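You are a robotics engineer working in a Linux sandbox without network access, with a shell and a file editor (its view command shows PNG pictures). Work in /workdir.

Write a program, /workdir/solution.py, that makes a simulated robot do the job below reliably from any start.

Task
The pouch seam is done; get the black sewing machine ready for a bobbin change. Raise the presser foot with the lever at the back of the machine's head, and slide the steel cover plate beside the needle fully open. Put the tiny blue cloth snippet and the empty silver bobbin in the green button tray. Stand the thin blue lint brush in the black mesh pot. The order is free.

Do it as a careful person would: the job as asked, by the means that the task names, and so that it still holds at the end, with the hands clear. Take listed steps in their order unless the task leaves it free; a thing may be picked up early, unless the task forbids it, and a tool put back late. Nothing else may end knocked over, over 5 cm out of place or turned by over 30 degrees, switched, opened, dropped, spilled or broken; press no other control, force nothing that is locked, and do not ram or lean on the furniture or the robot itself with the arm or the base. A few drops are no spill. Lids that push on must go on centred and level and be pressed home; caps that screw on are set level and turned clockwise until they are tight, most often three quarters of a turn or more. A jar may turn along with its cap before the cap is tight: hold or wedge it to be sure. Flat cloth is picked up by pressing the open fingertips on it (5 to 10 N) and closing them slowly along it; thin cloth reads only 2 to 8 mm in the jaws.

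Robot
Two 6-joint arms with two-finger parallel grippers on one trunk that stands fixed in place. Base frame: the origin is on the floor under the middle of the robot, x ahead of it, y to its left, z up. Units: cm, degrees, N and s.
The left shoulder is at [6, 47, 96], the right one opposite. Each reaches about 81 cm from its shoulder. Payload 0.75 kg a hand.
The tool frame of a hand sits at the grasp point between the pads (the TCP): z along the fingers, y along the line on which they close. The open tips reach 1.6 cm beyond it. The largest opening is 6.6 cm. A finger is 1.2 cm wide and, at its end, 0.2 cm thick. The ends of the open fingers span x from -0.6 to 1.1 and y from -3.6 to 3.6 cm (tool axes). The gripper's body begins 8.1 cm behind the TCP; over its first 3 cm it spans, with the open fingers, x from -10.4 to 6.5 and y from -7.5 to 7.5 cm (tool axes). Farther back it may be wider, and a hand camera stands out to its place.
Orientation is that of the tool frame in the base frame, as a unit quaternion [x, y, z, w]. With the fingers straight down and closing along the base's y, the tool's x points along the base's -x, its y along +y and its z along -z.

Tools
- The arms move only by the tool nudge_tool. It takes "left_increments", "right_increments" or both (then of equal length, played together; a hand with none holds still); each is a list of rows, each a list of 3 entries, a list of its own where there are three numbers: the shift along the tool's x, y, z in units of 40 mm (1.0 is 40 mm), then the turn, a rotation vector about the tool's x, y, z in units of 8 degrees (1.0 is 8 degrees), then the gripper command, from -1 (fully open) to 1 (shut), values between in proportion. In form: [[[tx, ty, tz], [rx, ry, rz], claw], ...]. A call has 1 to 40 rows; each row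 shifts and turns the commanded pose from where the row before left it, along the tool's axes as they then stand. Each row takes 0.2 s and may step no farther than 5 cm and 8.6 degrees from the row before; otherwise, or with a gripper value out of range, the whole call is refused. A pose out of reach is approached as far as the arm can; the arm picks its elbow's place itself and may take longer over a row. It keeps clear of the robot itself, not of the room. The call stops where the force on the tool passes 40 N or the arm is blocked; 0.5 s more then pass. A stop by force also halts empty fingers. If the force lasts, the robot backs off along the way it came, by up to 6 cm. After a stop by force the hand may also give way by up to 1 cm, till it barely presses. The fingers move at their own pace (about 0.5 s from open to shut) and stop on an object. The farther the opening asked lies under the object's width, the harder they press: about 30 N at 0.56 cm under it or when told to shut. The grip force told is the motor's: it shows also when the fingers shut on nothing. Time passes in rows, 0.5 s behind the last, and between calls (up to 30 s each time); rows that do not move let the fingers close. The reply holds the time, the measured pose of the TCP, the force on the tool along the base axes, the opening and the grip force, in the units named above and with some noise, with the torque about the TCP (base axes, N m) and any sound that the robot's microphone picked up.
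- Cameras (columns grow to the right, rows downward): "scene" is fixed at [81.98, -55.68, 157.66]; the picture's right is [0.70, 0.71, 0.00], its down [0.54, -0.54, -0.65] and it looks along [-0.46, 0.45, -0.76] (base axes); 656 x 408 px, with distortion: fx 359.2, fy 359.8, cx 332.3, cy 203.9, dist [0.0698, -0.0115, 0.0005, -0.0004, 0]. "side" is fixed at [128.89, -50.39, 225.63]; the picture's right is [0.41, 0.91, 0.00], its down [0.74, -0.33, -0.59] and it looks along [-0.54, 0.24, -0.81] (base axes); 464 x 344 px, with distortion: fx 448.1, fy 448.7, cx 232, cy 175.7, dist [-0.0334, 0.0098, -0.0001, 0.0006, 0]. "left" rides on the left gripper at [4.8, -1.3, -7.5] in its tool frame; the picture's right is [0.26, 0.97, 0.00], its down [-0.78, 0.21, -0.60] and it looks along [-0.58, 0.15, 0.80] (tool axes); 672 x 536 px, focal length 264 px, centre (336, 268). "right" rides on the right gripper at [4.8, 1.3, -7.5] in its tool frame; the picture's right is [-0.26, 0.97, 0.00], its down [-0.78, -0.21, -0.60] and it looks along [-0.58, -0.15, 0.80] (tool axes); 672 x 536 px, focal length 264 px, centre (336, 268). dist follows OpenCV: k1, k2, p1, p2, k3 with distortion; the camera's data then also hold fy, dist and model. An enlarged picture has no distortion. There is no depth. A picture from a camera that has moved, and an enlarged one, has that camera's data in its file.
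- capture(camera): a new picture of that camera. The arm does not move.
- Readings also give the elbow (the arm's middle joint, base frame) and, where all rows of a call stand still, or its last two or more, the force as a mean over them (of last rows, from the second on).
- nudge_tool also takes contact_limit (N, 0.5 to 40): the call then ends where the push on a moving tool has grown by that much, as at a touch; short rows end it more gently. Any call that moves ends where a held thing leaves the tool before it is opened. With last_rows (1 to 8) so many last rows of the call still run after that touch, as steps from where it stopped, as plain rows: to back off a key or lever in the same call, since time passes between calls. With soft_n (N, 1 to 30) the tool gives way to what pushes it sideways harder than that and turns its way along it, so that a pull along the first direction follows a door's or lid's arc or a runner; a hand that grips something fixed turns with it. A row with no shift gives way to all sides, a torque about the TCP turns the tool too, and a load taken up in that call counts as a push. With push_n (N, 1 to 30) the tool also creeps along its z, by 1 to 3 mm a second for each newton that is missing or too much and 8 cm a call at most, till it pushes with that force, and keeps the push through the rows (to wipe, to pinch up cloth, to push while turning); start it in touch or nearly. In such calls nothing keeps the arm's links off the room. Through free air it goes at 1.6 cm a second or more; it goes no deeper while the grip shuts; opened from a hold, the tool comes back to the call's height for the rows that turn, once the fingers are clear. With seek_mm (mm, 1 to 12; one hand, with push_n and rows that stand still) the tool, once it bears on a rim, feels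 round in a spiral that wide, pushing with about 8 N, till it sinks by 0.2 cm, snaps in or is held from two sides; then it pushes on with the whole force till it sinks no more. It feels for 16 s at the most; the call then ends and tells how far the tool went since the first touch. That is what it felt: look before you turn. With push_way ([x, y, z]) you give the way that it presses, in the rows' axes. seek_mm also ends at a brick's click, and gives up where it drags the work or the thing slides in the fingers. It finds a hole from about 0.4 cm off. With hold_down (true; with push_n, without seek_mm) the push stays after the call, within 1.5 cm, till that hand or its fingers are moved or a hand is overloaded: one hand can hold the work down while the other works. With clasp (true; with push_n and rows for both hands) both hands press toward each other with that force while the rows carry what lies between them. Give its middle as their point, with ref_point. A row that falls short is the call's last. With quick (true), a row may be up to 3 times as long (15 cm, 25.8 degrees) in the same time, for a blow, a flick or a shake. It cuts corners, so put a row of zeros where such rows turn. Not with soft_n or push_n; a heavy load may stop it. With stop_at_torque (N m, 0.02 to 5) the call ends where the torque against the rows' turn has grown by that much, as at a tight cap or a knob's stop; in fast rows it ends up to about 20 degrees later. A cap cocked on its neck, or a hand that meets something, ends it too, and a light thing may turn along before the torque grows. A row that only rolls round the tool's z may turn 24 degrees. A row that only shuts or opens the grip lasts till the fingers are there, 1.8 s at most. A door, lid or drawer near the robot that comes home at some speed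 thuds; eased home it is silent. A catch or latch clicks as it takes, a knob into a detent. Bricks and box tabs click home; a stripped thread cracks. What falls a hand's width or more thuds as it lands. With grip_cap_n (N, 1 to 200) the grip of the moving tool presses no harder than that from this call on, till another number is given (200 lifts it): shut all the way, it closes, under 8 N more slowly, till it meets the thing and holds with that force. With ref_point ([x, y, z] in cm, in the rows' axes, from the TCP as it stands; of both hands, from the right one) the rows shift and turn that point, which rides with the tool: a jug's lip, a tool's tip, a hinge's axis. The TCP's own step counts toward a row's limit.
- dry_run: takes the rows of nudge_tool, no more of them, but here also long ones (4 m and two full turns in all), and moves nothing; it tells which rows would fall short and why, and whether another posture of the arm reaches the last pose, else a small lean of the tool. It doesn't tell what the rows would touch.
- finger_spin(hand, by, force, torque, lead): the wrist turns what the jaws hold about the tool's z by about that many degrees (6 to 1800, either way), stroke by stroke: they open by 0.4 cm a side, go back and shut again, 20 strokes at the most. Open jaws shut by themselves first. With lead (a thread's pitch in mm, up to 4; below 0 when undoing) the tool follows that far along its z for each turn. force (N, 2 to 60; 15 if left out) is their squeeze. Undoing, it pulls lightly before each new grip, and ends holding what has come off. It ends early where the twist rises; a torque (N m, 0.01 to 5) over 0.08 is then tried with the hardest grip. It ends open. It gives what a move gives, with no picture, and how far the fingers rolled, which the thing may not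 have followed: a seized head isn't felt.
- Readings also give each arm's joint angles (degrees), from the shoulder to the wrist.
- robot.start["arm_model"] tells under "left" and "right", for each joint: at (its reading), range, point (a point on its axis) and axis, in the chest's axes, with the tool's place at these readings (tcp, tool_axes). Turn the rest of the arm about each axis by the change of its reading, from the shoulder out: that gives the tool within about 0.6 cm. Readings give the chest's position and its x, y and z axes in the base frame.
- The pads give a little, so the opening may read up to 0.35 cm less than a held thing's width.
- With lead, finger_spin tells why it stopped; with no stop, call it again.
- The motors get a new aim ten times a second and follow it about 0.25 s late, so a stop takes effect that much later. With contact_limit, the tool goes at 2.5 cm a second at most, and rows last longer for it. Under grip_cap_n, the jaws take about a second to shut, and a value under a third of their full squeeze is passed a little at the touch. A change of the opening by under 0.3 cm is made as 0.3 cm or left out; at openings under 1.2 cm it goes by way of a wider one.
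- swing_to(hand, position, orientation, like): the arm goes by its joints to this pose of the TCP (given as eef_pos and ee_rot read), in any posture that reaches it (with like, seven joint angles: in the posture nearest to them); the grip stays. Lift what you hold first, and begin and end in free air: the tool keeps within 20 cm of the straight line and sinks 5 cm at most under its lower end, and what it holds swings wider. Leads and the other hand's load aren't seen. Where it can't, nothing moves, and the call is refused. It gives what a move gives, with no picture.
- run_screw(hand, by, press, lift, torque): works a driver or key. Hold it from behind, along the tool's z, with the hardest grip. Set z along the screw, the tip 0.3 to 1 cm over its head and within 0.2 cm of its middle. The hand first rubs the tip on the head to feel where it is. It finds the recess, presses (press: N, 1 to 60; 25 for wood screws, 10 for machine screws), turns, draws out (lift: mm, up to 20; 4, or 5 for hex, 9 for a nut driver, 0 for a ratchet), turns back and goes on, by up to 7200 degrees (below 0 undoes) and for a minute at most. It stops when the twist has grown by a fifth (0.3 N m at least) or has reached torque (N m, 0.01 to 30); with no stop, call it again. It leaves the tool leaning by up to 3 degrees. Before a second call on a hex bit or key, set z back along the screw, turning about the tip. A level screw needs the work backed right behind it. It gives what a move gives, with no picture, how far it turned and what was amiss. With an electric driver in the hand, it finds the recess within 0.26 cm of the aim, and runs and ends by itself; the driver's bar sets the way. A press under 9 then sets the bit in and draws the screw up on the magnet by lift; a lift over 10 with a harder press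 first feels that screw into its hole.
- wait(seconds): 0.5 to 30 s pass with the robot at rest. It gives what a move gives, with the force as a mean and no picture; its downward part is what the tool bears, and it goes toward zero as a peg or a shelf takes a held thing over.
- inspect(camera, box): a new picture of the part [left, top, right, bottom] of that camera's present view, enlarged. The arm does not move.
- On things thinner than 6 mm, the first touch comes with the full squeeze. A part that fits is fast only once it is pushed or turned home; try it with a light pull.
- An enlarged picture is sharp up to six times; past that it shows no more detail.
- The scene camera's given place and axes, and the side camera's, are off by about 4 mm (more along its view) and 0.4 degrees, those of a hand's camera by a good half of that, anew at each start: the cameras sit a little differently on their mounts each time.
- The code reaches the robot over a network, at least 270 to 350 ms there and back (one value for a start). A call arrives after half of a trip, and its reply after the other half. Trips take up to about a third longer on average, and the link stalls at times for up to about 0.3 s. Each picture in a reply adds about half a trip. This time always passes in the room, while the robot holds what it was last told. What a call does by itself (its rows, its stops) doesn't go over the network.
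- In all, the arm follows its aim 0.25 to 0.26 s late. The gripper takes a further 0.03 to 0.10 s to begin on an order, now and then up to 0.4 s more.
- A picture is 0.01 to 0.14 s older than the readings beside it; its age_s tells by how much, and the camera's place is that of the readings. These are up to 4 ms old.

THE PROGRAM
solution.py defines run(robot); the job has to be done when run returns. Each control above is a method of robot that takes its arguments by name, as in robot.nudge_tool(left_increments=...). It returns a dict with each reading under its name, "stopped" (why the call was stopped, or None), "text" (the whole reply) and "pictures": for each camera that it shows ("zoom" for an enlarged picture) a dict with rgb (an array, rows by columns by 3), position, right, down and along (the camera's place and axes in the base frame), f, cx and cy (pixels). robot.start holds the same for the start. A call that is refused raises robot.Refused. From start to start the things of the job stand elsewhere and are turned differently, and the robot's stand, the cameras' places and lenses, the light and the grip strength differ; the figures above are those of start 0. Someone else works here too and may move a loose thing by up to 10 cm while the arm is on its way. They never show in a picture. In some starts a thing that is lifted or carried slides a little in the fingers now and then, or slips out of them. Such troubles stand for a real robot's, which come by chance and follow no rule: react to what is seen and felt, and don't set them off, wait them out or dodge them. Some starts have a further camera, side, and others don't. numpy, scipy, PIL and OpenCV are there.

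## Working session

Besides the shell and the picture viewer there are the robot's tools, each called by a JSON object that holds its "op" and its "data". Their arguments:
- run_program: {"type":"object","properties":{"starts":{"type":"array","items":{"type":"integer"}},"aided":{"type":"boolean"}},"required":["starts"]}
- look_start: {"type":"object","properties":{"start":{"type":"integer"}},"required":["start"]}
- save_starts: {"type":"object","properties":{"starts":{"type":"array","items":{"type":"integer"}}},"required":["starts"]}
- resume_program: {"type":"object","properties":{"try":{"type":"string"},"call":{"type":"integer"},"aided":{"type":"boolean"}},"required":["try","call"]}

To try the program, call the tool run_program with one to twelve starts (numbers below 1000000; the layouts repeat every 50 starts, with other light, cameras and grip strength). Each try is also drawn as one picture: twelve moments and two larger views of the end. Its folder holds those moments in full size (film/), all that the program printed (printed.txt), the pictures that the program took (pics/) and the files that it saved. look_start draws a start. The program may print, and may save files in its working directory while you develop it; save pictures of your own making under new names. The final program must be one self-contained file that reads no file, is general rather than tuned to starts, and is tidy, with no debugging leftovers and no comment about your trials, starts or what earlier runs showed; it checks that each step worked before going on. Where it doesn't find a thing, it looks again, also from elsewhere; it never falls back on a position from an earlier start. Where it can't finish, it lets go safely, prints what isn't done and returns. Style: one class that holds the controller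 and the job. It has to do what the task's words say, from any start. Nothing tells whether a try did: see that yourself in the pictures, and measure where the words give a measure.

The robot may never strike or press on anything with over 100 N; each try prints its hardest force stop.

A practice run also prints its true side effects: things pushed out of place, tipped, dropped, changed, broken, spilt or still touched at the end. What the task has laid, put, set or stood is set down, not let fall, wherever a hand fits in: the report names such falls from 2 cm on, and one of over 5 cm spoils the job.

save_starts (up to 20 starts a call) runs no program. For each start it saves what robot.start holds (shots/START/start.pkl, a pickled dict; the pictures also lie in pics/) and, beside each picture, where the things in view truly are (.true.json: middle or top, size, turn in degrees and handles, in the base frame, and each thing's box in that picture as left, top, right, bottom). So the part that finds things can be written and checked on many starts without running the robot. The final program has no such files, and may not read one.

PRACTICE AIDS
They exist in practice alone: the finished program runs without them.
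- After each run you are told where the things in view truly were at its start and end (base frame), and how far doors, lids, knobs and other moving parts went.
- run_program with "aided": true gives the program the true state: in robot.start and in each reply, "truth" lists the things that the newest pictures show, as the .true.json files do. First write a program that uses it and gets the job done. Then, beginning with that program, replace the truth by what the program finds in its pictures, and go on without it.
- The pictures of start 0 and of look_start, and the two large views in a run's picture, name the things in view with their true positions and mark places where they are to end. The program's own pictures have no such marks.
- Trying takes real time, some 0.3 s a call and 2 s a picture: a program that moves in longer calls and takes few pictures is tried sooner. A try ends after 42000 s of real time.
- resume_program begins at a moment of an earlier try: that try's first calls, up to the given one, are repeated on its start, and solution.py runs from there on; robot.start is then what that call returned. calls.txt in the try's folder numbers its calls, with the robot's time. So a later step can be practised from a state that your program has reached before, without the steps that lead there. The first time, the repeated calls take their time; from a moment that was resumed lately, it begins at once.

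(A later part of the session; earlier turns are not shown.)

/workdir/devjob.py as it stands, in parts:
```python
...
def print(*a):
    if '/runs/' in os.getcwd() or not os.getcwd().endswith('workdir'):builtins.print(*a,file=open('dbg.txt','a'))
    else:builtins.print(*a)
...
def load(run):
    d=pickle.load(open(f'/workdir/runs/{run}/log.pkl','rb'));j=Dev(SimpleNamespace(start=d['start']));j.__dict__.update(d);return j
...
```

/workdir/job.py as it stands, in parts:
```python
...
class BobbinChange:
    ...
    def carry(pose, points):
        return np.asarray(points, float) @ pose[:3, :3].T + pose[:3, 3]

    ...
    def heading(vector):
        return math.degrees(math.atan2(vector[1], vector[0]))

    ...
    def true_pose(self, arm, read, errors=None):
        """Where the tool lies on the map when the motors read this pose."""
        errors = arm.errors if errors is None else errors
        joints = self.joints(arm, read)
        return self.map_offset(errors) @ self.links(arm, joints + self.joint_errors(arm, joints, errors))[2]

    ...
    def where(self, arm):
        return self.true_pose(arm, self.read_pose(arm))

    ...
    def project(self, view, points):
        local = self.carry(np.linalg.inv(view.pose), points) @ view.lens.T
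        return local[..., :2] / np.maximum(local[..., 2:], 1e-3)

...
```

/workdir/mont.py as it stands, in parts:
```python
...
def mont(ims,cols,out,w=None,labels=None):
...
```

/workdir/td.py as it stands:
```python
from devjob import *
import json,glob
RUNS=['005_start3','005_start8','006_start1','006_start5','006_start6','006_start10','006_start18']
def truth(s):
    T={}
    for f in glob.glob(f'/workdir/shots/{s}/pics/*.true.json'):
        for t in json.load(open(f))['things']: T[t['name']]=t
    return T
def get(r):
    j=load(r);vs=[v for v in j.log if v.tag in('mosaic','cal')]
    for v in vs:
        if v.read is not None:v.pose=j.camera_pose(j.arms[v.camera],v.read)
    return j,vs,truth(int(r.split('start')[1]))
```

```bash
cd /workdir; cat src/d_plan.py src/e_look.py; cat devjob.py devsol.py tl.py anom.sh
```

```text
    # ------------------------------------------------------------ planning

    def hand_points(self, arm, opening):
        """Points that fill the hand's shape, in its tool frame."""
        half, cube = opening / 2, arm.mount[1, 3]
        parts = [((-8.1, -3.4, 3.4, -7.8, 7.8), (-12, -3.4, 3.4, -7.8, 7.8)),
                 ((-12, -3.6, 3.6, -3.6, 3.6), (-23, -3.6, 3.6, -3.6, 3.6)),
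                 ((-8, -10.6, -5, -2.6, 2.6), (-14.5, -10.6, -5, -2.6, 2.6)),
                 ((-7.1, 4.2, 6, cube - 1, cube + 1), (-9, 4.2, 6.6, cube - 1, cube + 1))]
        for side in (1, -1):
            cuts = [(z, low, high, side * half, side * (half + thick))
                    for z, low, high, thick in ((1.6, -0.45, 0.9, 0.25), (-4, -2.5, 2.9, 2.6), (-8, -3, 3, 4))]
            parts += zip(cuts, cuts[1:])
        points = []
        for front, back in parts:
            for z, x0, x1, y0, y1 in np.linspace(front, back, 8 if front[0] > 0 else 4):
                spacing = 1.0 if z > -8.5 else 2.4
                points += itertools.product(np.linspace(x0, x1, 2 + int((x1 - x0) / spacing)),
                                            np.linspace(y0, y1, 2 + int(abs(y1 - y0) / spacing)), [z])
        return np.array(points)

    def solids(self, but=()):
        """What stands about, as upright shapes: frame, half sides, rounding, top, and whether hollow."""
        solids = [(np.eye(4), (20, 62), 0, 83.5, False), (self.pose([0, -82, 0]), (200, 20), 0, 300, False)]
        for name, thing in self.things.items():
            if name not in but:
                shapes = SHAPES["filled pot" if name == "pot" and self.pot_filled else name]
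                solids += [(self.frame(thing) @ self.pose([*middle, 0]), *shape) for middle, *shape in shapes]
        return solids

    def clearance(self, pose, points, solids):
        """The least distance of a hand's points from the solids and, but for the fingertips, from the table."""
        places = self.carry(pose, points)
        least = places[points[:, 2] < -2, 2].min(initial=np.inf) - TOP
        for frame, half, rounding, top, hollow in solids:
            beyond = np.abs((places[:, :2] - frame[:2, 3]) @ frame[:2, :2]) - half
            aside = np.hypot(*np.maximum(beyond, 0).T) + np.minimum(beyond.max(axis=1), 0) - rounding
            if hollow:
                aside = np.abs(aside + 0.15) - 0.15
            above = places[:, 2] - top
            gaps = np.hypot(np.maximum(aside, 0), np.maximum(above, 0)) + np.minimum(np.maximum(aside, above), 0)
            least = min(least, gaps.min())
        return least

    def strain(self, arm, *poses):
        """How awkward these poses are for the arm; endless if one can't be held well."""
        worst = 0.0
        for pose in poses:
            span = np.linalg.norm(pose[:3, 3] - arm.palm * pose[:3, 2] - arm.shoulder)
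            if not 21 < span < LONGEST_SPAN:
                return math.inf
            joints = self.motor_joints(arm, pose)
            room = np.minimum(joints - arm.limits[:, 0], arm.limits[:, 1] - joints).min()
            if min(room - 5, joints[4] - 16, 140 - abs(joints[3])) < 0:
                return math.inf
            worst = max(worst, max(0, span - 53) ** 2 / 16 + max(0, 1 - room / 20) + max(0, 2 - joints[4] / 15)
                        + (joints[3] / 140) ** 2 / 2 + (joints[5] / 175) ** 2 / 4)
        return worst

    @staticmethod
    def option(cost, pose, *further, **details):
        """A way to do something: its cost, its tool pose, and the further poses that it takes."""
        return SimpleNamespace(cost=cost, pose=pose, poses=[pose, *further], **details)

    def best(self, arm, options, points, solids, least, ample=2.0):
        """The cheapest option that the arm holds well with room to spare; None if there is none."""
        for option in options:
            option.cost += self.strain(arm, *option.poses, self.shifted(option.pose, [0, 0, 3]))
        choice, lowest = None, math.inf
        for option in sorted(options, key=lambda option: option.cost):
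            if option.cost >= lowest:
                break
            option.room = min(self.clearance(pose, points, solids) for pose in option.poses)
            option.cost += 2.5 * max(0, ample - option.room) ** 2
            if option.room >= least and option.cost < lowest:
                choice, lowest = option, option.cost
        return choice

    def crossing(self, arm, start, goal):
        """Poses from one to another, evenly in the joints and in height."""
        first, last = self.motor_joints(arm, start), self.motor_joints(arm, goal)
        count = 1 + int(max(np.abs(last - first).max() / 6, np.linalg.norm(goal[:3, 3] - start[:3, 3]) / 2))
        path = []
        for share in np.linspace(0, 1, count + 1):
            pose = self.true_pose(arm, self.links(arm, first + share * (last - first))[2])
            pose[2, 3] = start[2, 3] + share * (goal[2, 3] - start[2, 3])
            path.append(pose)
        return path[:-1] + [goal]

    def route(self, arm, start, goal, points, solids):
        """The lowest way up, across and down that keeps well clear of everything."""
        def raised(pose):
            lifts = [self.shifted(pose, [0, 0, lift]) for lift in (0, 1.5, 3, 5, 8, 12, 17, 24)]
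            return [lifted for lifted in lifts if self.clearance(lifted, points, solids) > 2]

        def within(pose):
            return np.linalg.norm(pose[:3, 3] - arm.palm * pose[:3, 2] - arm.shoulder) < LONGEST_SPAN + 1

        ends = [(first, last) for first in filter(within, raised(start)) for last in filter(within, raised(goal))]
        for first, last in sorted(ends, key=lambda pair: pair[0][2, 3] + pair[1][2, 3] + abs(pair[0][2, 3] - pair[1][2, 3]) / 4):
            path = self.crossing(arm, first, last)
            if all(within(pose) and self.clearance(pose, points, solids) > 1.8 for pose in path):
                return path
        return None

    def outline(self, arm, opening):
        """Points of a hand and of what it holds."""
        points = self.hand_points(arm, opening)
        return points if self.held is None or arm is self.left else np.r_[points, self.held.points]

    def travel(self, arm, goal):
        """Brings the hand to a pose by a way that keeps clear of everything; False if it didn't get there."""
        points, start = self.outline(arm, max(arm.opening, self.width(arm))), self.where(arm)
        solids = [solid for solid in self.solids() + [(np.eye(4), (200, 200), 0, TOP, False)]
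                  if self.clearance(self.shifted(start, [0, 0, 40]), points, [solid]) > 2]
        paths = [self.route(arm, start, goal, points, solids)]
        if paths[0] is None:
            way = self.stance(*WAYPOINT[arm.name])
            paths = [self.route(arm, *leg, points, solids) for leg in ((start, way), (way, goal))]
        if any(path is None for path in paths):
            return False
        for path in paths:
            if not (self.settle(arm, path[0], within=0.5, step=2.0, tries=3)
                    and self.glide(arm, *path[1:], step=3.5 if self.held is None else 2.0)):
                return False
        arrived = self.settle(arm, goal, within=0.5, step=1.5, tries=3)
        arm.excess[:] = 0
        return arrived

    def stance(self, place, *angles):
        return self.pose(place, self.pointing(*angles))

    def bearing(self, arm, place):
        return self.heading(np.subtract(place[:2], arm.shoulder[:2]))

    # ------------------------------------------------------ looking around

    def park(self, arm):
        """Takes a hand out of the way, and out of the scene camera's view."""
        stances = [self.stance(*WAYPOINT[arm.name]), self.stance(*PARKED[arm.name])]
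        for _ in range(3):
            if self.distance(arm, stances[1]) < 4:
                break
            if "machine" not in self.things or self.travel(arm, stances[0]):
                self.swing(arm, *stances)
            else:
                self.settle(arm, self.where(arm) @ self.pose([0, 0, -4]), within=0.8)

    def take_turn(self, arm):
        """Leaves the room over the table to one arm."""
        self.park(self.left if arm is self.right else self.right)

    def look_closely(self, camera, point, radius):
        """An enlarged view of the room round a point."""
        plain = self.plain_view(camera)
        size = np.array(plain.rgb.shape[1::-1])
        tile = size * np.clip(2 * radius * plain.lens[0, 0] / np.linalg.norm(point - plain.pose[:3, 3]) / size[1], 1 / 6, 1)
        corner = np.clip(self.project(plain, point) - tile / 2, 0, size - tile)
        return self.shoot(camera, [*corner, *(corner + tile)])

    def hand_view(self, arm):
        view = self.shoot(arm.name)
        self.locate(view)
        return view

    def survey(self, shift):
        """Maps the table, and finds the true places of the hands, the machine and the loose things."""
        views = [self.overview()]
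        self.map_detail, self.map_valid = self.grain(views[0], self.grid)
        for arm in (self.left, self.right):
            self.swing(arm, self.stance(*WAYPOINT[arm.name]))
            for stance in OUTLOOKS[arm.name]:
                self.swing(arm, self.shifted(self.stance(*stance), shift))
                views.append(self.hand_view(arm))
            self.park(arm)
        for view in views[1:]:
            view.pose = self.camera_pose(self.arms[view.camera], view.read)
        machine = self.see_machine(views)
        if machine is None or min(len(arm.fixes) for arm in self.arms.values()) < 3:
            return False
        self.things["machine"] = machine
        self.note(views[0])
        return True

    def outlook(self, arm, target, heading):
        """The best pose from which a hand sees a point from close by, looking about this way."""
        options = [self.option((swerve / 50) ** 2 + abs(lean - 15) / 30 + (far - 15) / 6,
                               self.stance(target, heading + swerve, lean) @ self.pose([-1, 0, -far]), arm=arm)
                   for swerve in range(-75, 76, 25) for lean in (15, 25, 35, 45) for far in (15, 21)]
        sight = np.linspace(arm.mount[:3, 3], [1, 0, 9], 12)
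        return self.best(arm, options, np.r_[self.outline(arm, FULL_OPENING), sight], self.solids(), 2.0)

    def view_from(self, arm, pose):
        """A hand's view from a pose; None if it can't get there."""
        self.take_turn(arm)
        if self.held is None:
            arm.opening = FULL_OPENING
        return self.hand_view(arm) if self.travel(arm, pose) else None

    def look_at(self, name, aside=0):
        """A close view of a thing's last place; None if there is none to be had."""
        target = np.array([*self.things[name].place, TOP + (7 if name == "pot" else 1)])
        choice = self.outlook(self.right, target, self.bearing(self.right, target) + aside)
        return choice and self.view_from(self.right, choice.pose)

    def overview(self):
        """The scene camera's view of the table, with both hands out of its way."""
        self.park(self.left)
        self.park(self.right)
        return self.mosaic("scene")

    def search(self, name):
        """Looks over the whole table until a thing turns up."""
        return name in self.note(self.overview()) or any(
            name in self.note(self.view_from(self.right, self.stance(*stance))) for stance in SWEEP)

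    def find(self, name):
        """A thing as it lies now, seen from close by; None if it is nowhere to be seen."""
        searches = 0
        for aside in (0, 50, -50, 0, 50):
            known = self.things.get(name)
            if known is not None and name in self.note(self.look_at(name, aside)):
                if np.linalg.norm(self.things[name].place - known.place) < 4:
                    return self.things[name]
            elif known is None or aside <= 0:
                searches += 1
                if searches > 2 or not self.search(name):
                    break
        return None

    def has_moved(self, name):
        """Whether a thing or its neighbours have left their places; None if the cameras don't show it from where they are."""
        before = {known: thing.place for known, thing in self.things.items()}
        seen = self.note(self.look_closely("scene", np.array([*before[name], TOP + 3]), 18)) | self.note(self.shoot("right"))
        for known, place in before.items():
            if known not in self.things or np.linalg.norm(self.things[known].place - place) > (1.2 if known == name else 2.5):
                return True
        return False if name in seen else None
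import sys,pickle,time,copy
from job import *
import builtins,os
def print(*a):
    if '/runs/' in os.getcwd() or not os.getcwd().endswith('workdir'):builtins.print(*a,file=open('dbg.txt','a'))
    else:builtins.print(*a)
np.set_printoptions(precision=2,suppress=True,linewidth=200)
class Tap:
    def __init__(s,robot,j):s._r=robot;s._j=j
    def __getattr__(s,n):
        f=getattr(s._r,n)
        if n not in('capture','inspect'):return f
        def g(**k):
            r=f(**k);s._j.truth=r.get('truth');return r
        return g
class Dev(BobbinChange):
    def __init__(s,robot):
        s.log=[];s.moves=[];s.tag='';s.truth=None;super().__init__(Tap(robot,s))
    def shoot(s,camera,box=None):
        v=super().shoot(camera,box);v.tag=s.tag;v.truth=s.truth;v.held=s.held and s.held.name;v.reading={k:x for k,x in s.reading.items() if k not in('pictures','text','truth')}
        if s.tag!='tile':s.log.append(v)
        return v
    def mosaic(s,*a,**k):
        t=s.tag;s.tag='tile';v=super().mosaic(*a,**k);s.tag=t;v.tag='mosaic';v.truth=s.truth;v.held=None;v.reading={k:x for k,x in s.reading.items() if k not in('pictures','text','truth')};s.log.append(v);return v
    def align_finely(s,*a):
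        c,sh=super().align_finely(*a);s.share=sh;return c,sh
    def locate(s,v):
        t=time.time();arm=s.arms[v.camera];a=s.true_pose(arm,v.read);ok=super().locate(v);b=s.true_pose(arm,v.read)
        if not ok or (len(arm.fixes)>5 and np.linalg.norm(b[:3,3]-a[:3,3])>.25):print('  locate',v.camera,len(arm.fixes),ok,round(s.share,2),'moved',b[:3,3]-a[:3,3],round(np.degrees(Rotation.from_matrix(a[:3,:3].T@b[:3,:3]).magnitude()),2))
        return ok
    def send(s,arm,rows,**k):
        slim=lambda:{k:x for k,x in s.reading.items() if k not in('pictures','text','truth','arm_model')}
        r0=slim();ok=super().send(arm,rows,**k);s.moves.append((arm.name,rows,k,r0,slim(),s.tag))
        if not ok:print('  STOP',s.reading['stopped'][:150])
        return ok
    def say(s,arm,t=''):
        l=s.reading;h=arm.name;print(t,'t',l['clock'],'p',s.where(arm)[:3,3],'F',l[h+'_force'],'w',l[h+'_gripper_width'],l[h+'_finger_force'],'q',np.delete(np.round(l[h+'_joint angles']),2),l.get('sound',''))
    def debug(s,*a):
        print(*[np.round(x,2) if isinstance(x,(float,np.floating)) else x for x in a])
    def zoom_at(s,camera,P,z):
        v=s.plain_view(camera);u=s.project(v,np.array(P,float));size=np.array(v.rgb.shape[1::-1]);t=size/z
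        c=np.clip(u-t/2,0,size-t);return s.shoot(camera,[*c,*(c+t)])
    def save(s):
        st=dict(s.robot.start)
        d={k:v for k,v in s.__dict__.items() if k not in('robot','map_detail','map_valid')}
        pickle.dump(dict(d,start=st),open('log.pkl','wb'))
def load(run):
    d=pickle.load(open(f'/workdir/runs/{run}/log.pkl','rb'));j=Dev(SimpleNamespace(start=d['start']));j.__dict__.update(d);return j
class Resumed:
    def __init__(s,robot,start):s._r=robot;s.start=start
    def __getattr__(s,n):return getattr(s._r,n)
def resume(run,robot):
    j=load(run);j.robot=Tap(Resumed(robot,j.robot.start),j);j.reading=robot.start
    m=next(v for v in j.log if v.tag=='mosaic');j.map_detail,j.map_valid=j.grain(m,j.grid)
    j.log=[];j.moves=[];j.tray_spots=[];j.pot_filled=False;j.things={'machine':j.things['machine']};j.note(m)
    return j
def true(j,name):
    return [(t['centre'],t.get('lies_open')) for t in j.truth or [] if t['name']==name]
import sys
sys.path.insert(0,'/workdir')
from devjob import *
def run(robot):
    j=Dev(robot)
    try:
        j.work()
    finally:
        j.save()
"""truth timeline: tl.py run name"""
from td import *
j=load(sys.argv[1]);last=None
for i,v in enumerate(j.log):
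    for t in getattr(v,'truth',0) or []:
        if sys.argv[2] in t['name'] and t['name'] in('cloth snippet','empty bobbin','lint brush','pen pot','button tray'):
            k=(t['centre'],t.get('lies_open'),t.get('tilt'))
            if k!=last:print(i,v.camera,v.reading['clock'],*k,v.held,'w',v.reading['right_gripper_width'])
            last=k
for r in runs/$1_*; do echo "## $(basename $r)"; grep -E "^(grip|spot|stroke|plate|BLOCKED|LOST|over False|over True (True|None)|  STOP|  locate.*False|== .* False|in pot)" $r/dbg.txt | sed 's/np.float64//g; s/ F \[/ F[/; s/ q .*//' | cut -c1-110 | tr '\n' '|' ; echo; done
```

```bash
cd /workdir; python tl.py 020_start16 snippet; echo; python tl.py 020_start14 snippet; echo; grep -n -A16 "grip snippet" runs/020_start16/dbg.txt | cut -c1-170; ls runs/020_start16 runs/020_start16/film
```

```text
0 scene 11.3 [37.2, 2.1, 76.0] 1.0 None None w 6.59
20 right 265.5 [37.2, 1.6, 76.0] 1.0 None None w 6.59
24 right 305.1 [61.2, 2.2, 76.0] 1.0 None None w 6.59

0 scene 11.8 [37.2, -2.9, 76.0] 1.0 None None w 6.59
21 scene 301.7 [44.0, 0.4, 81.2] 0.99 None snippet w 0.07
22 right 301.7 [44.1, 0.4, 81.2] 0.95 None snippet w 0.07
23 scene 308.0 [44.0, 0.2, 76.9] 0.99 None snippet w 0.07
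24 right 308.0 [44.0, 0.3, 76.9] 1.0 None snippet w 0.07
25 right 322.1 [44.9, 0.5, 76.8] 1.0 None None w 6.59
34 right 362.6 [44.9, 0.3, 76.8] 1.0 None None w 6.59

21:grip snippet [-0.26  0.   -0.97] 0.53 3.54 [37.41  1.65]
22-at [37.33  1.58 77.62] t 245.4 p [37.3   1.64 77.61] F [3.5, 6.0, 6.9] w 2.22 0.2 q [58. 51. 66. -6. 54. 31.] 
23-press t 247.3 p [37.4   1.81 77.57] F [-0.3, -0.1, 11.8] w 2.22 0.2 q [58. 51. 66. -7. 53. 32.] 
24-shut t 252.5 p [37.51  1.81 77.59] F [-6.5, -11.5, 9.4] w 0.0 28.2 q [58. 51. 66. -7. 53. 32.] 
25-excess [ 0.08 -0.28  0.33 -0.1   0.02  0.52]
26-eased t 254.0 p [37.53  1.84 77.59] F [-5.2, -7.8, 11.8] w 0.0 26.2 q [58. 51. 65. -7. 53. 32.] 
27:grip snippet [-0.26  0.   -0.97] 0.56 3.54 [37.36  1.14]
28-at [37.32  1.08 77.62] t 280.4 p [37.27  0.94 77.61] F [-9.7, -15.6, 5.1] w 2.18 0.0 q [ 59.  51.  65. -10.  57.  46.] 
29-press t 282.3 p [37.56  1.27 77.54] F [-8.2, -12.9, 11.1] w 2.18 0.9 q [ 59.  52.  64. -10.  56.  46.] 
30-shut t 286.8 p [37.8   1.32 77.53] F [-4.7, -7.8, 11.2] w 0.12 11.3 q [ 58.  52.  64. -10.  56.  46.] 
31-lifted t 290.4 p [37.32  1.3  80.73] F [2.7, 6.1, -8.5] w 0.12 10.3 q [59. 48. 64. -9. 60. 45.] 
32-spot tray 4.67 0.99 [49.98  6.79]
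33-LOST t 294.7 p [49.49  6.49 83.54] F [-16.6, -17.9, 4.3] w 0.0 30.9 q [49. 56. 51.  3. 36. -0.] 
34-excess [0. 0. 0. 0. 0. 0.]
35-eased t 296.0 p [49.54  6.53 83.54] F [-16.2, -17.9, 2.9] w 0.0 29.4 q [49. 56. 50.  3. 36. -0.] 
36-== snippet False 309.4
37-grip bobbin [-0.64  0.   -0.77] 0.74 2.25 [ 56.3 -19. ]
38-at [ 55.83 -18.73  77.79] t 331.5 p [ 55.85 -18.71  77.86] F [1.7, 3.0, 5.5] w 3.39 0.0 q [ 41.  53.  70. -47.  57. 101.] 
39-shut t 332.7 p [ 55.86 -18.76  77.8 ] F [-2.7, -1.6, 5.0] w 1.91 32.9 q [ 41.  53.  70. -47.  57. 101.] 
40-lifted t 334.6 p [ 55.8  -18.88  80.54] F [1.7, -0.4, -9.3] w 1.91 32.7 q [ 41.  50.  69. -45.  60.  97.] 
41-spot tray 5.27 0.99 [50.13  6.76]
42-over True False t 339.5 p [49.74  6.24 83.35] F [-15.7, -18.7, 3.1] w 1.91 33.0 q [49. 57. 50.  2. 37.  0.] 
43-down t 343.4 p [49.75  6.4  79.47] F [-16.8, -17.7, 5.7] w 1.91 32.6 q [49. 61. 50.  3. 33. -2.] 
runs/020_start16:
calls.txt
dbg.txt
film
film.png
log.pkl
pics
printed.txt
solution.py

runs/020_start16/film:
00_0s.png
01_32s.png
02_49s.png
03_85s.png
04_113s.png
05_137s.png
06_173s.png
07_207s.png
08_259s.png
09_326s.png
10_385s.png
11_487s.png
```

```bash
cd /workdir; cat t13.py; python t13.py 020; cat td.py | head -30; cat mont.py
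```

```text
from td import *
import os
rs=[r for r in sorted(os.listdir('runs')) if r[:3] in sys.argv[1:] and os.path.exists(f'runs/{r}/log.pkl')]
for r in rs:
    j=load(r)
    T={}
    for v in j.log:
        for t in getattr(v,'truth',0) or []:
            T.setdefault(t['name'],[]).append((v.reading['clock'],np.array(t['centre'])))
    if not T:continue
    # map offset
    off=np.r_[j.things['machine'].place,0]
    print(r)
    prev=None
    for m in j.moves:
        if m[0]=='right' and m[3]['right_gripper_width']<0.4 and m[4]['right_gripper_width']>1 and m[3]['right_finger_force']>3 and m[3]['clock']>200:
            j.reading=m[3];P=j.where(j.right);tip=j.carry(P,TIP)
            after=[c for t,c in T['cloth snippet'] if t>m[4]['clock']]
            tray=[c for t,c in T['button tray'] if t>m[4]['clock']]
            if after:
                o=np.r_[j.things['tray'].place-T['button tray'][-1][1][:2],0]
                d=after[0]+o-tip
                print('  t',m[4]['clock'],'tip',tip,'lean',round(np.degrees(np.arccos(-P[2,2]))),'landed rel (tool)',d@P[:3,:3],'rel base',d,'from tray',(after[0]-tray[0]))
    S=[]
    for i,v in enumerate(j.log):
        if v.read is not None:v.pose=j.camera_pose(j.arms[v.camera],v.read)
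        tr=[t for t in getattr(v,'truth',0) or [] if t['name']=='button tray']
        pt=[t for t in getattr(v,'truth',0) or [] if t['name']=='pen pot']
        g=j.make_grid(WORK_AREA[0],[WORK_AREA[1,0],j.things['machine'].place[1]+9],0.1)
        o=j.things['tray'].place-T['button tray'][-1][1][:2]
        for nm,f,key in(('tray',j.see_tray,'button tray'),('pot',j.see_pot,'pen pot')):
            t=f(v,g)
            c=min(T[key],key=lambda x:abs(x[0]-v.reading['clock']))[1][:2]
            if t is not None:S.append((nm,v.camera,i,round(float(t.score),2),round(float(np.linalg.norm(t.place-o-c)),1)))
    print('   ',[s for s in S if s[4]>0.6]); print('    good tray scene',sorted(s[3] for s in S if s[4]<=0.6 and s[0]=='tray' and s[1]=='scene'),'hand',sorted(s[3] for s in S if s[4]<=0.6 and s[0]=='tray' and s[1]!='scene'))
020_start11
  t 279.1 tip [52.85  2.64 76.97] lean 40 landed rel (tool) [-0.06 -0.03  0.01] rel base [ 0.06 -0.    0.03] from tray [ 1.1  0.7 -0.2]
  t 364.4 tip [ 39.49 -18.36  79.25] lean 20 landed rel (tool) [ -6.76 -23.59   4.84] rel base [13.41 21.   -2.25] from tray [ 1.1  0.7 -0.2]
    []
    good tray scene [0.4, 0.42, 0.45, 0.47, 0.47, 0.51, 0.51, 0.53, 0.63, 0.63] hand [0.1, 0.11, 0.15, 0.16, 0.2, 0.22, 0.22, 0.26, 0.29, 0.31, 0.31, 0.33, 0.34, 0.36, 0.37, 0.38, 0.41, 0.41, 0.43, 0.44, 0.44, 0.47, 0.49, 0.51, 0.52, 0.54, 0.55, 0.55, 0.56, 0.56, 0.56, 0.56]
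020_start12
  t 257.1 tip [43.27 -3.27 76.15] lean 15 landed rel (tool) [-0.19 -0.82  0.2 ] rel base [ 0.47 -0.71 -0.15] from tray [-15.   -4.4  -1.2]
  t 312.0 tip [58.56  0.9  77.7 ] lean 40 landed rel (tool) [ 1.56 -1.25 -0.14] rel base [-0.12 -1.78 -0.9 ] from tray [-0.3 -1.3 -0.4]
    [('tray', 'right', 32, 0.19, 1.1)]
    good tray scene [0.29, 0.29, 0.32, 0.51, 0.54, 0.57, 0.62, 0.62, 0.64, 0.77, 0.78, 0.79] hand [0.19, 0.21, 0.27, 0.29, 0.31, 0.31, 0.31, 0.32, 0.34, 0.39, 0.41, 0.41, 0.43, 0.43, 0.44, 0.44, 0.44, 0.44, 0.45, 0.45, 0.5, 0.55, 0.55, 0.55, 0.55, 0.56, 0.56, 0.56, 0.56, 0.6]
020_start13
  t 281.6 tip [57.75  1.75 76.84] lean 40 landed rel (tool) [-0.08 -0.22 -0.01] rel base [ 0.19 -0.13  0.06] from tray [ 1.5  0.9 -0.3]
    [('pot', 'left', 3, 0.67, 0.9), ('pot', 'left', 4, 0.58, 0.8), ('pot', 'left', 7, 0.65, 0.9), ('tray', 'right', 27, 0.24, 1.5), ('pot', 'right', 30, 0.36, 0.7), ('tray', 'right', 39, 0.11, 1.0)]
    good tray scene [0.34, 0.37, 0.37, 0.37, 0.37, 0.38, 0.41, 0.41, 0.55, 0.56, 0.57] hand [0.1, 0.11, 0.15, 0.21, 0.22, 0.23, 0.23, 0.26, 0.32, 0.33, 0.33, 0.34, 0.34, 0.36, 0.39, 0.42, 0.43, 0.45, 0.46, 0.46, 0.46, 0.47, 0.47, 0.48, 0.51, 0.52, 0.57]
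020_start14
  t 315.6 tip [43.88 -0.13 77.32] lean 20 landed rel (tool) [-0.43 -0.33  0.71] rel base [ 0.52  0.5  -0.52] from tray [ 0.1 -0.3 -0.3]
  t 439.6 tip [ 38.98 -18.17  79.04] lean 10 landed rel (tool) [-15.6   10.17   4.9 ] rel base [ 5.43 18.34 -2.24] from tray [ 0.1 -0.5 -0.3]
  t 474.3 tip [ 39.   -18.22  79.11] lean 10 landed rel (tool) [-15.73   9.98   5.11] rel base [ 5.41 18.4  -2.31] from tray [ 0.1 -0.5 -0.3]
    [('tray', 'right', 51, 0.11, 1.9)]
    good tray scene [0.33, 0.37, 0.38, 0.38, 0.45, 0.46, 0.47, 0.54, 0.56, 0.56, 0.56, 0.57] hand [0.13, 0.15, 0.23, 0.24, 0.25, 0.25, 0.26, 0.27, 0.29, 0.3, 0.32, 0.32, 0.33, 0.33, 0.34, 0.35, 0.38, 0.42, 0.42, 0.46, 0.48, 0.52, 0.52, 0.52, 0.55, 0.56, 0.56, 0.57, 0.59, 0.59, 0.6, 0.62, 0.62, 0.62, 0.62, 0.64]
020_start15
  t 280.3 tip [57.49 -0.41 76.78] lean 39 landed rel (tool) [-1.5  -1.27  1.32] rel base [ 2.33  0.4  -0.08] from tray [ 3.3  1.4 -0.4]
    []
    good tray scene [0.26, 0.26, 0.26, 0.3, 0.32, 0.38, 0.42, 0.49, 0.56, 0.56] hand [0.12, 0.14, 0.19, 0.2, 0.21, 0.23, 0.27, 0.28, 0.28, 0.3, 0.31, 0.32, 0.34, 0.34, 0.37, 0.37, 0.37, 0.39, 0.41, 0.41, 0.45, 0.45, 0.46, 0.46, 0.47, 0.47, 0.47]
020_start16
  t 258.8 tip [37.74  1.99 75.9 ] lean 16 landed rel (tool) [ 0.84 -0.47 -0.35] rel base [-0.51 -0.89  0.1 ] from tray [-12.8  -5.7  -1.2]
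  t 300.3 tip [50.12  7.21 82.12] lean 40 landed rel (tool) [  1.77 -12.13   6.4 ] rel base [11.11 -5.52 -6.12] from tray [11.2 -5.1 -1.2]
    [('tray', 'right', 9, 0.16, 9.8)]
    good tray scene [0.43, 0.45, 0.52, 0.57, 0.57, 0.58, 0.59, 0.59, 0.6, 0.6] hand [0.16, 0.21, 0.25, 0.26, 0.27, 0.28, 0.29, 0.29, 0.29, 0.3, 0.3, 0.3, 0.3, 0.32, 0.38, 0.39, 0.4, 0.41, 0.41, 0.44, 0.45, 0.52, 0.53, 0.53, 0.53, 0.54, 0.55, 0.55, 0.55, 0.56, 0.56, 0.63]
020_start17
  t 264.1 tip [53.55 -3.73 77.05] lean 30 landed rel (tool) [-0.08  0.11  0.22] rel base [ 0.05  0.2  -0.15] from tray [ 1.4  1.2 -0.2]
    []
    good tray scene [0.23, 0.24, 0.26, 0.33, 0.37, 0.41, 0.5, 0.52, 0.53] hand [0.17, 0.23, 0.26, 0.29, 0.31, 0.32, 0.32, 0.36, 0.37, 0.39, 0.44, 0.45, 0.45, 0.47, 0.47, 0.49, 0.49, 0.53, 0.54, 0.55, 0.55, 0.57, 0.58, 0.59, 0.59, 0.59]
020_start19
  t 294.4 tip [51.73  0.44 77.06] lean 29 landed rel (tool) [ 0.61 -0.18 -0.28] rel base [-0.34 -0.6  -0.06] from tray [-0.3 -0.7 -0.2]
    []
    good tray scene [0.41, 0.44, 0.47, 0.49, 0.73, 0.74, 0.74, 0.75, 0.76] hand [0.16, 0.2, 0.22, 0.23, 0.24, 0.28, 0.31, 0.32, 0.34, 0.36, 0.36, 0.36, 0.38, 0.39, 0.4, 0.42, 0.43, 0.44, 0.48, 0.49, 0.52, 0.54, 0.58, 0.61, 0.62, 0.62, 0.63]
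020_start7
  t 274.1 tip [52.58  3.81 77.34] lean 40 landed rel (tool) [ 0.05 -0.14  0.53] rel base [ 0.33  0.02 -0.44] from tray [ 1.5  1.7 -0.3]
    []
    good tray scene [0.41, 0.44, 0.47, 0.48, 0.51, 0.57, 0.64, 0.65, 0.65, 0.65, 0.66] hand [0.17, 0.18, 0.21, 0.25, 0.28, 0.28, 0.28, 0.28, 0.32, 0.32, 0.34, 0.35, 0.37, 0.41, 0.41, 0.43, 0.45, 0.46, 0.49, 0.49, 0.5, 0.51, 0.56, 0.56, 0.59, 0.59, 0.6, 0.65, 0.65, 0.65]
from devjob import *
import json,glob
RUNS=['005_start3','005_start8','006_start1','006_start5','006_start6','006_start10','006_start18']
def truth(s):
    T={}
    for f in glob.glob(f'/workdir/shots/{s}/pics/*.true.json'):
        for t in json.load(open(f))['things']: T[t['name']]=t
    return T
def get(r):
    j=load(r);vs=[v for v in j.log if v.tag in('mosaic','cal')]
    for v in vs:
        if v.read is not None:v.pose=j.camera_pose(j.arms[v.camera],v.read)
    return j,vs,truth(int(r.split('start')[1]))
import sys,cv2,numpy as np
def mont(ims,cols,out,w=None,labels=None):
    ims=[cv2.imread(i) if isinstance(i,str) else i for i in ims]
    if w: ims=[cv2.resize(i,(w,int(i.shape[0]*w/i.shape[1])),interpolation=cv2.INTER_AREA if i.shape[1]>w else cv2.INTER_CUBIC) for i in ims]
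    H=max(i.shape[0] for i in ims);W=max(i.shape[1] for i in ims)
    rows=(len(ims)+cols-1)//cols
    M=np.zeros((H*rows,W*cols,3),np.uint8)
    for k,i in enumerate(ims):
        i=i.copy()
        if labels: cv2.putText(i,str(labels[k]),(3,14),0,0.5,(0,255,255),1)
        r,c=divmod(k,cols);M[r*H:r*H+i.shape[0],c*W:c*W+i.shape[1]]=i
    cv2.imwrite(out,M)
if __name__=='__main__':
    mont(sys.argv[4:],int(sys.argv[2]),sys.argv[1],int(sys.argv[3]) or None,[s.split('/')[-3][-8:]+'/'+s.split('/')[-1][:-4] if s.count('/')>=2 else s for s in sys.argv[4:]])
```

```bash
cd /workdir; cat > t18.py <<'EOF'
"""snippet grips: widths/forces timeline"""
from td import *
import os
rs=[r for r in sorted(os.listdir('runs')) if (r[:3] in sys.argv[1:] or r in sys.argv[1:]) and os.path.exists(f'runs/{r}/log.pkl')]
for r in rs:
    j=load(r);on=False;line=''
    print('##',r)
    for m in j.moves:
        if m[0]!='right':continue
        if m[2].get('grip_cap_n')==7:
            on=True;j.reading=m[4];P=j.where(j.right)
            tr=[(v.reading['clock'],t) for v in j.log for t in getattr(v,'truth',0) or [] if t['name']=='cloth snippet' and v.reading['clock']<m[4]['clock']]
            t=tr[-1][1] if tr else None
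            s=''
            if t:
                yaw=t.get('yaw',t.get('turn'))
                s=' snippet %s yaw %s; close-dir %.0f'%(t['centre'],yaw,j.heading(P[:3,1])%180)
            line='  t%.0f lean %.0f tipz %.2f%s: '%(m[4]['clock'],np.degrees(np.arccos(-P[2,2])),j.carry(P,TIP)[2],s)
        if on:
            line+=' %.2f/%.0f'%(m[4]['right_gripper_width'],m[4]['right_finger_force'])
            if m[4]['right_gripper_width']>1:on=False;print(line)
EOF
python t18.py 015 016 020; python - <<'EOF'
import sys;sys.path.insert(0,'/workdir')
from td import *
j=load('020_start16')
print([t for t in j.log[20].truth if t['name']=='cloth snippet'])
EOF
```

```text
## 015_start18
  t241 lean 16 tipz 76.20 snippet [42.2, -2.9, 76.0] yaw None; close-dir 109:  0.19/8 0.18/8 0.18/8 0.18/8 0.18/9 0.18/8 0.20/3 1.30/0
  t279 lean 15 tipz 76.16 snippet [42.0, -3.4, 76.2] yaw None; close-dir 102:  0.22/8 0.22/8 0.22/8 0.22/8 0.22/8 0.22/8 0.24/4 1.31/0
  t320 lean 20 tipz 76.23 snippet [42.6, -1.5, 76.4] yaw None; close-dir 161:  0.19/7 0.20/8 0.20/7 0.19/7 0.19/7 0.22/3 1.33/0
  t362 lean 17 tipz 76.17 snippet [40.7, -2.4, 76.3] yaw None; close-dir 177:  0.04/3 0.02/2 0.01/3 0.01/2 1.26/0
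  t396 lean 10 tipz 76.10 snippet [40.8, -4.1, 76.2] yaw None; close-dir 127:  0.29/8 0.29/8 0.29/8 0.29/8 0.29/8 0.29/8 0.34/4 1.34/0
  t434 lean 16 tipz 76.18 snippet [42.0, -3.7, 76.3] yaw None; close-dir 105:  0.25/9 0.24/9 0.24/9 0.24/9 0.24/8 0.28/4 1.34/0
  t475 lean 17 tipz 76.18 snippet [41.4, -3.0, 76.0] yaw None; close-dir 105:  0.50/5 0.50/4 0.49/4 0.25/10 0.25/9 0.25/9 0.30/4 1.33/0
  t516 lean 20 tipz 76.23 snippet [43.6, -1.8, 76.1] yaw None; close-dir 165:  0.25/8 0.24/8 0.24/8 0.24/8 0.24/8 0.24/8 0.24/8 0.28/3 1.31/0
  t554 lean 16 tipz 76.16 snippet [42.6, -3.4, 76.2] yaw None; close-dir 150:  0.26/9 0.25/9 0.25/9 0.25/9 0.25/9 0.25/9 0.25/9 0.25/10 1.31/0
  t593 lean 21 tipz 76.24 snippet [42.4, -1.9, 76.3] yaw None; close-dir 105:  0.22/8 0.22/8 0.22/8 0.20/7 0.20/8 0.20/8 0.20/8 0.20/8 0.24/4 1.30/0
  t633 lean 10 tipz 76.10 snippet [40.8, -3.6, 76.2] yaw None; close-dir 166:  0.28/7 0.28/8 0.28/8 0.28/7 0.28/8 0.32/4 1.30/0
  t672 lean 15 tipz 76.18 snippet [41.6, -2.7, 76.3] yaw None; close-dir 98:  0.34/5 0.31/4 0.31/5 0.31/5 0.31/4 0.31/4 0.31/4 1.33/0
  t707 lean 16 tipz 76.15 snippet [41.1, -2.2, 76.3] yaw None; close-dir 124:  0.22/8 0.22/9 0.22/7 0.22/8 0.22/8 0.22/8 0.26/4 1.26/0
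  t744 lean 15 tipz 76.17 snippet [41.8, -3.2, 76.2] yaw None; close-dir 4:  0.28/7 0.28/7 0.28/8 0.28/8 0.28/8 0.31/4 1.32/0
## 016_start10
  t255 lean 21 tipz 76.23 snippet [37.2, 2.1, 76.0] yaw None; close-dir 109:  0.00/24 0.00/25 1.30/0
  t292 lean 15 tipz 76.14 snippet [37.8, 1.7, 76.0] yaw None; close-dir 121:  0.17/8 0.17/8 0.17/8 0.17/8 0.17/8 0.17/8 0.17/8 0.17/3 1.30/0
## 016_start18
  t240 lean 15 tipz 76.20 snippet [42.2, -2.9, 76.0] yaw None; close-dir 109:  0.22/9 0.19/9 0.19/9 0.19/9 0.19/9 0.19/9 0.19/8 0.19/8 0.22/3 1.27/0
## 016_start2
  t271 lean 0 tipz 75.94 snippet [42.2, -7.9, 76.0] yaw None; close-dir 93:  0.20/9 0.20/8 0.20/8 0.20/9 0.20/9 0.20/8 0.20/9 0.23/4 1.27/0
## 016_start4
  t251 lean 5 tipz 76.29 snippet [37.2, -2.8, 76.0] yaw None; close-dir 94:  0.20/9 0.20/9 0.20/9 0.20/8 0.20/9 0.20/9 0.23/4 1.30/0
## 016_start5
  t244 lean 5 tipz 75.88 snippet [37.2, -2.9, 76.0] yaw None; close-dir 122:  0.11/11 0.11/10 0.11/11 0.11/11 0.11/11 0.11/11 0.11/12 1.29/0
## 016_start9
  t276 lean 0 tipz 75.87 snippet [42.2, -7.9, 76.0] yaw None; close-dir 95:  0.19/8 0.19/8 0.19/8 0.18/8 0.18/8 0.18/8 0.18/8 0.20/5 1.31/0
## 020_start11
  t259 lean 5 tipz 75.71 snippet [37.2, -2.9, 76.0] yaw None; close-dir 93:  0.20/8 0.20/8 0.20/8 0.20/8 0.20/8 0.20/8 0.20/8 0.22/4 1.28/0
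## 020_start12
  t250 lean 16 tipz 76.14 snippet [42.2, -2.9, 76.0] yaw None; close-dir 107:  0.00/26 0.00/27 0.00/26 1.29/0
  t291 lean 20 tipz 76.14 snippet [42.9, -3.1, 76.0] yaw None; close-dir 83:  0.08/30 0.04/30 0.04/30 0.04/30 0.04/30 0.04/30 0.04/30 0.04/30 0.04/30 1.33/0
## 020_start13
  t261 lean 1 tipz 75.50 snippet [37.2, -2.9, 76.0] yaw None; close-dir 93:  0.23/7 0.23/6 0.23/7 0.23/7 0.23/7 0.23/7 0.23/7 0.23/5 1.29/0
## 020_start14
  t293 lean 20 tipz 76.16 snippet [37.2, -2.9, 76.0] yaw None; close-dir 123:  0.07/27 0.07/27 0.07/27 0.07/27 0.07/27 0.07/27 0.07/27 0.07/27 0.07/27 0.07/27 1.26/0
## 020_start15
  t260 lean 6 tipz 75.80 snippet [37.2, -2.9, 76.0] yaw None; close-dir 95:  0.22/8 0.20/8 0.20/8 0.20/8 0.20/8 0.20/8 0.20/8 0.22/4 1.28/0
## 020_start16
  t252 lean 16 tipz 75.94 snippet [37.2, 2.1, 76.0] yaw None; close-dir 123:  0.00/28 0.00/26 0.00/27 1.25/0
  t287 lean 16 tipz 75.87 snippet [37.2, 1.6, 76.0] yaw None; close-dir 110:  0.12/11 0.12/10 0.12/10 0.12/10 0.00/31 0.00/29 0.00/30 1.29/0
## 020_start17
  t245 lean 0 tipz 76.01 snippet [42.2, -7.9, 76.0] yaw None; close-dir 95:  0.20/8 0.20/8 0.20/8 0.20/7 0.20/8 0.20/8 0.20/7 0.20/7 0.24/5 1.28/0
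## 020_start19
  t276 lean 0 tipz 75.65 snippet [37.2, -2.9, 76.0] yaw None; close-dir 93:  0.35/5 0.23/6 0.23/6 0.23/5 0.23/6 0.23/5 0.23/6 0.23/6 1.29/0
## 020_start7
  t253 lean 6 tipz 75.92 snippet [37.2, -2.9, 76.0] yaw None; close-dir 95:  0.20/9 0.20/9 0.20/9 0.20/8 0.20/9 0.20/9 0.20/9 0.23/4 1.30/0
[{'name': 'cloth snippet', 'centre': [37.2, 1.6, 76.0], 'corners': [[36.5, 0.5, 76.2], [37.3, 0.3, 75.9], [37.6, 3.2, 75.9], [37.0, 3.1, 76.1]], 'top_z': 76.2, 'own_corners': [[37.6, 0.7, 75.8], [37.8, 2.8, 75.8], [37.0, 3.1, 76.1], [36.5, 0.5, 76.2]], 'lies_open': 1.0}]
```

```bash
cd /workdir; grep -n "" runs/020_start16/calls.txt | sed -n '150,215p' | cut -c1-200
```

```text
150:150 344.8 s capture
151:151 346.8 s nudge_tool
152:152 347.9 s nudge_tool
153:153 349.8 s nudge_tool
154:154 351.8 s nudge_tool
155:155 352.2 s capture
156:156 358.4 s nudge_tool
157:157 359.6 s nudge_tool
158:158 360.0 s capture
159:159 364.9 s nudge_tool
160:160 365.3 s capture
161:161 374.4 s nudge_tool
162:162 374.8 s inspect
163:163 376.0 s capture
164:164 378.3 s nudge_tool
165:165 379.4 s nudge_tool
166:166 380.5 s nudge_tool
167:167 381.8 s nudge_tool
168:168 383.2 s nudge_tool
169:169 385.3 s nudge_tool
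170:170 391.0 s nudge_tool
171:171 392.6 s nudge_tool
172:172 393.0 s inspect
173:173 393.8 s capture
174:174 397.7 s nudge_tool
175:175 398.0 s inspect
176:176 398.7 s capture
177:177 400.4 s nudge_tool
178:178 401.7 s nudge_tool
179:179 403.9 s nudge_tool
180:180 405.5 s nudge_tool
181:181 410.9 s nudge_tool
182:182 411.2 s capture
183:183 414.8 s nudge_tool
184:184 417.5 s nudge_tool
185:185 417.9 s inspect
186:186 418.6 s inspect
187:187 419.2 s inspect
188:188 419.7 s inspect
189:189 420.4 s inspect
190:190 420.9 s inspect
191:191 421.5 s inspect
192:192 422.1 s inspect
193:193 422.6 s inspect
194:194 423.3 s inspect
195:195 431.5 s nudge_tool
196:196 432.8 s nudge_tool
197:197 433.9 s nudge_tool
198:198 434.3 s capture
199:199 438.5 s nudge_tool
200:200 439.6 s nudge_tool
201:201 439.9 s capture
202:202 446.7 s nudge_tool
203:203 449.4 s nudge_tool
204:204 449.8 s inspect
205:205 450.4 s inspect
206:206 451.1 s inspect
207:207 451.6 s inspect
208:208 452.2 s inspect
209:209 452.8 s inspect
210:210 453.5 s inspect
211:211 454.1 s inspect
212:212 454.6 s inspect
213:213 462.7 s nudge_tool
214:214 463.9 s nudge_tool
215:215 465.0 s nudge_tool
```

```bash
cd /workdir; cat > t19.py <<'EOF'
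from td import *
from mont import mont
ims=[];lab=[]
for r in sys.argv[1:]:
    j=load(r)
    vs=[v for v in j.log if v.camera=='right' and getattr(v,'held',None)=='snippet']
    for v in vs[:1]:
        u=j.project(v,j.carry(j.true_pose(j.right,v.read),TIP)).astype(int)
        im=v.rgb[u[1]-60:u[1]+60,u[0]-70:u[0]+70,::-1]
        ims.append(np.ascontiguousarray(im));lab.append('%s w%.2f'%(r,v.reading['right_gripper_width']))
mont(ims,4,'v/hold.png',300,lab)
EOF
python t19.py 020_start11 020_start12 020_start13 020_start14 020_start15 016_start5 016_start10 020_start19
```

```text
(no output)
```

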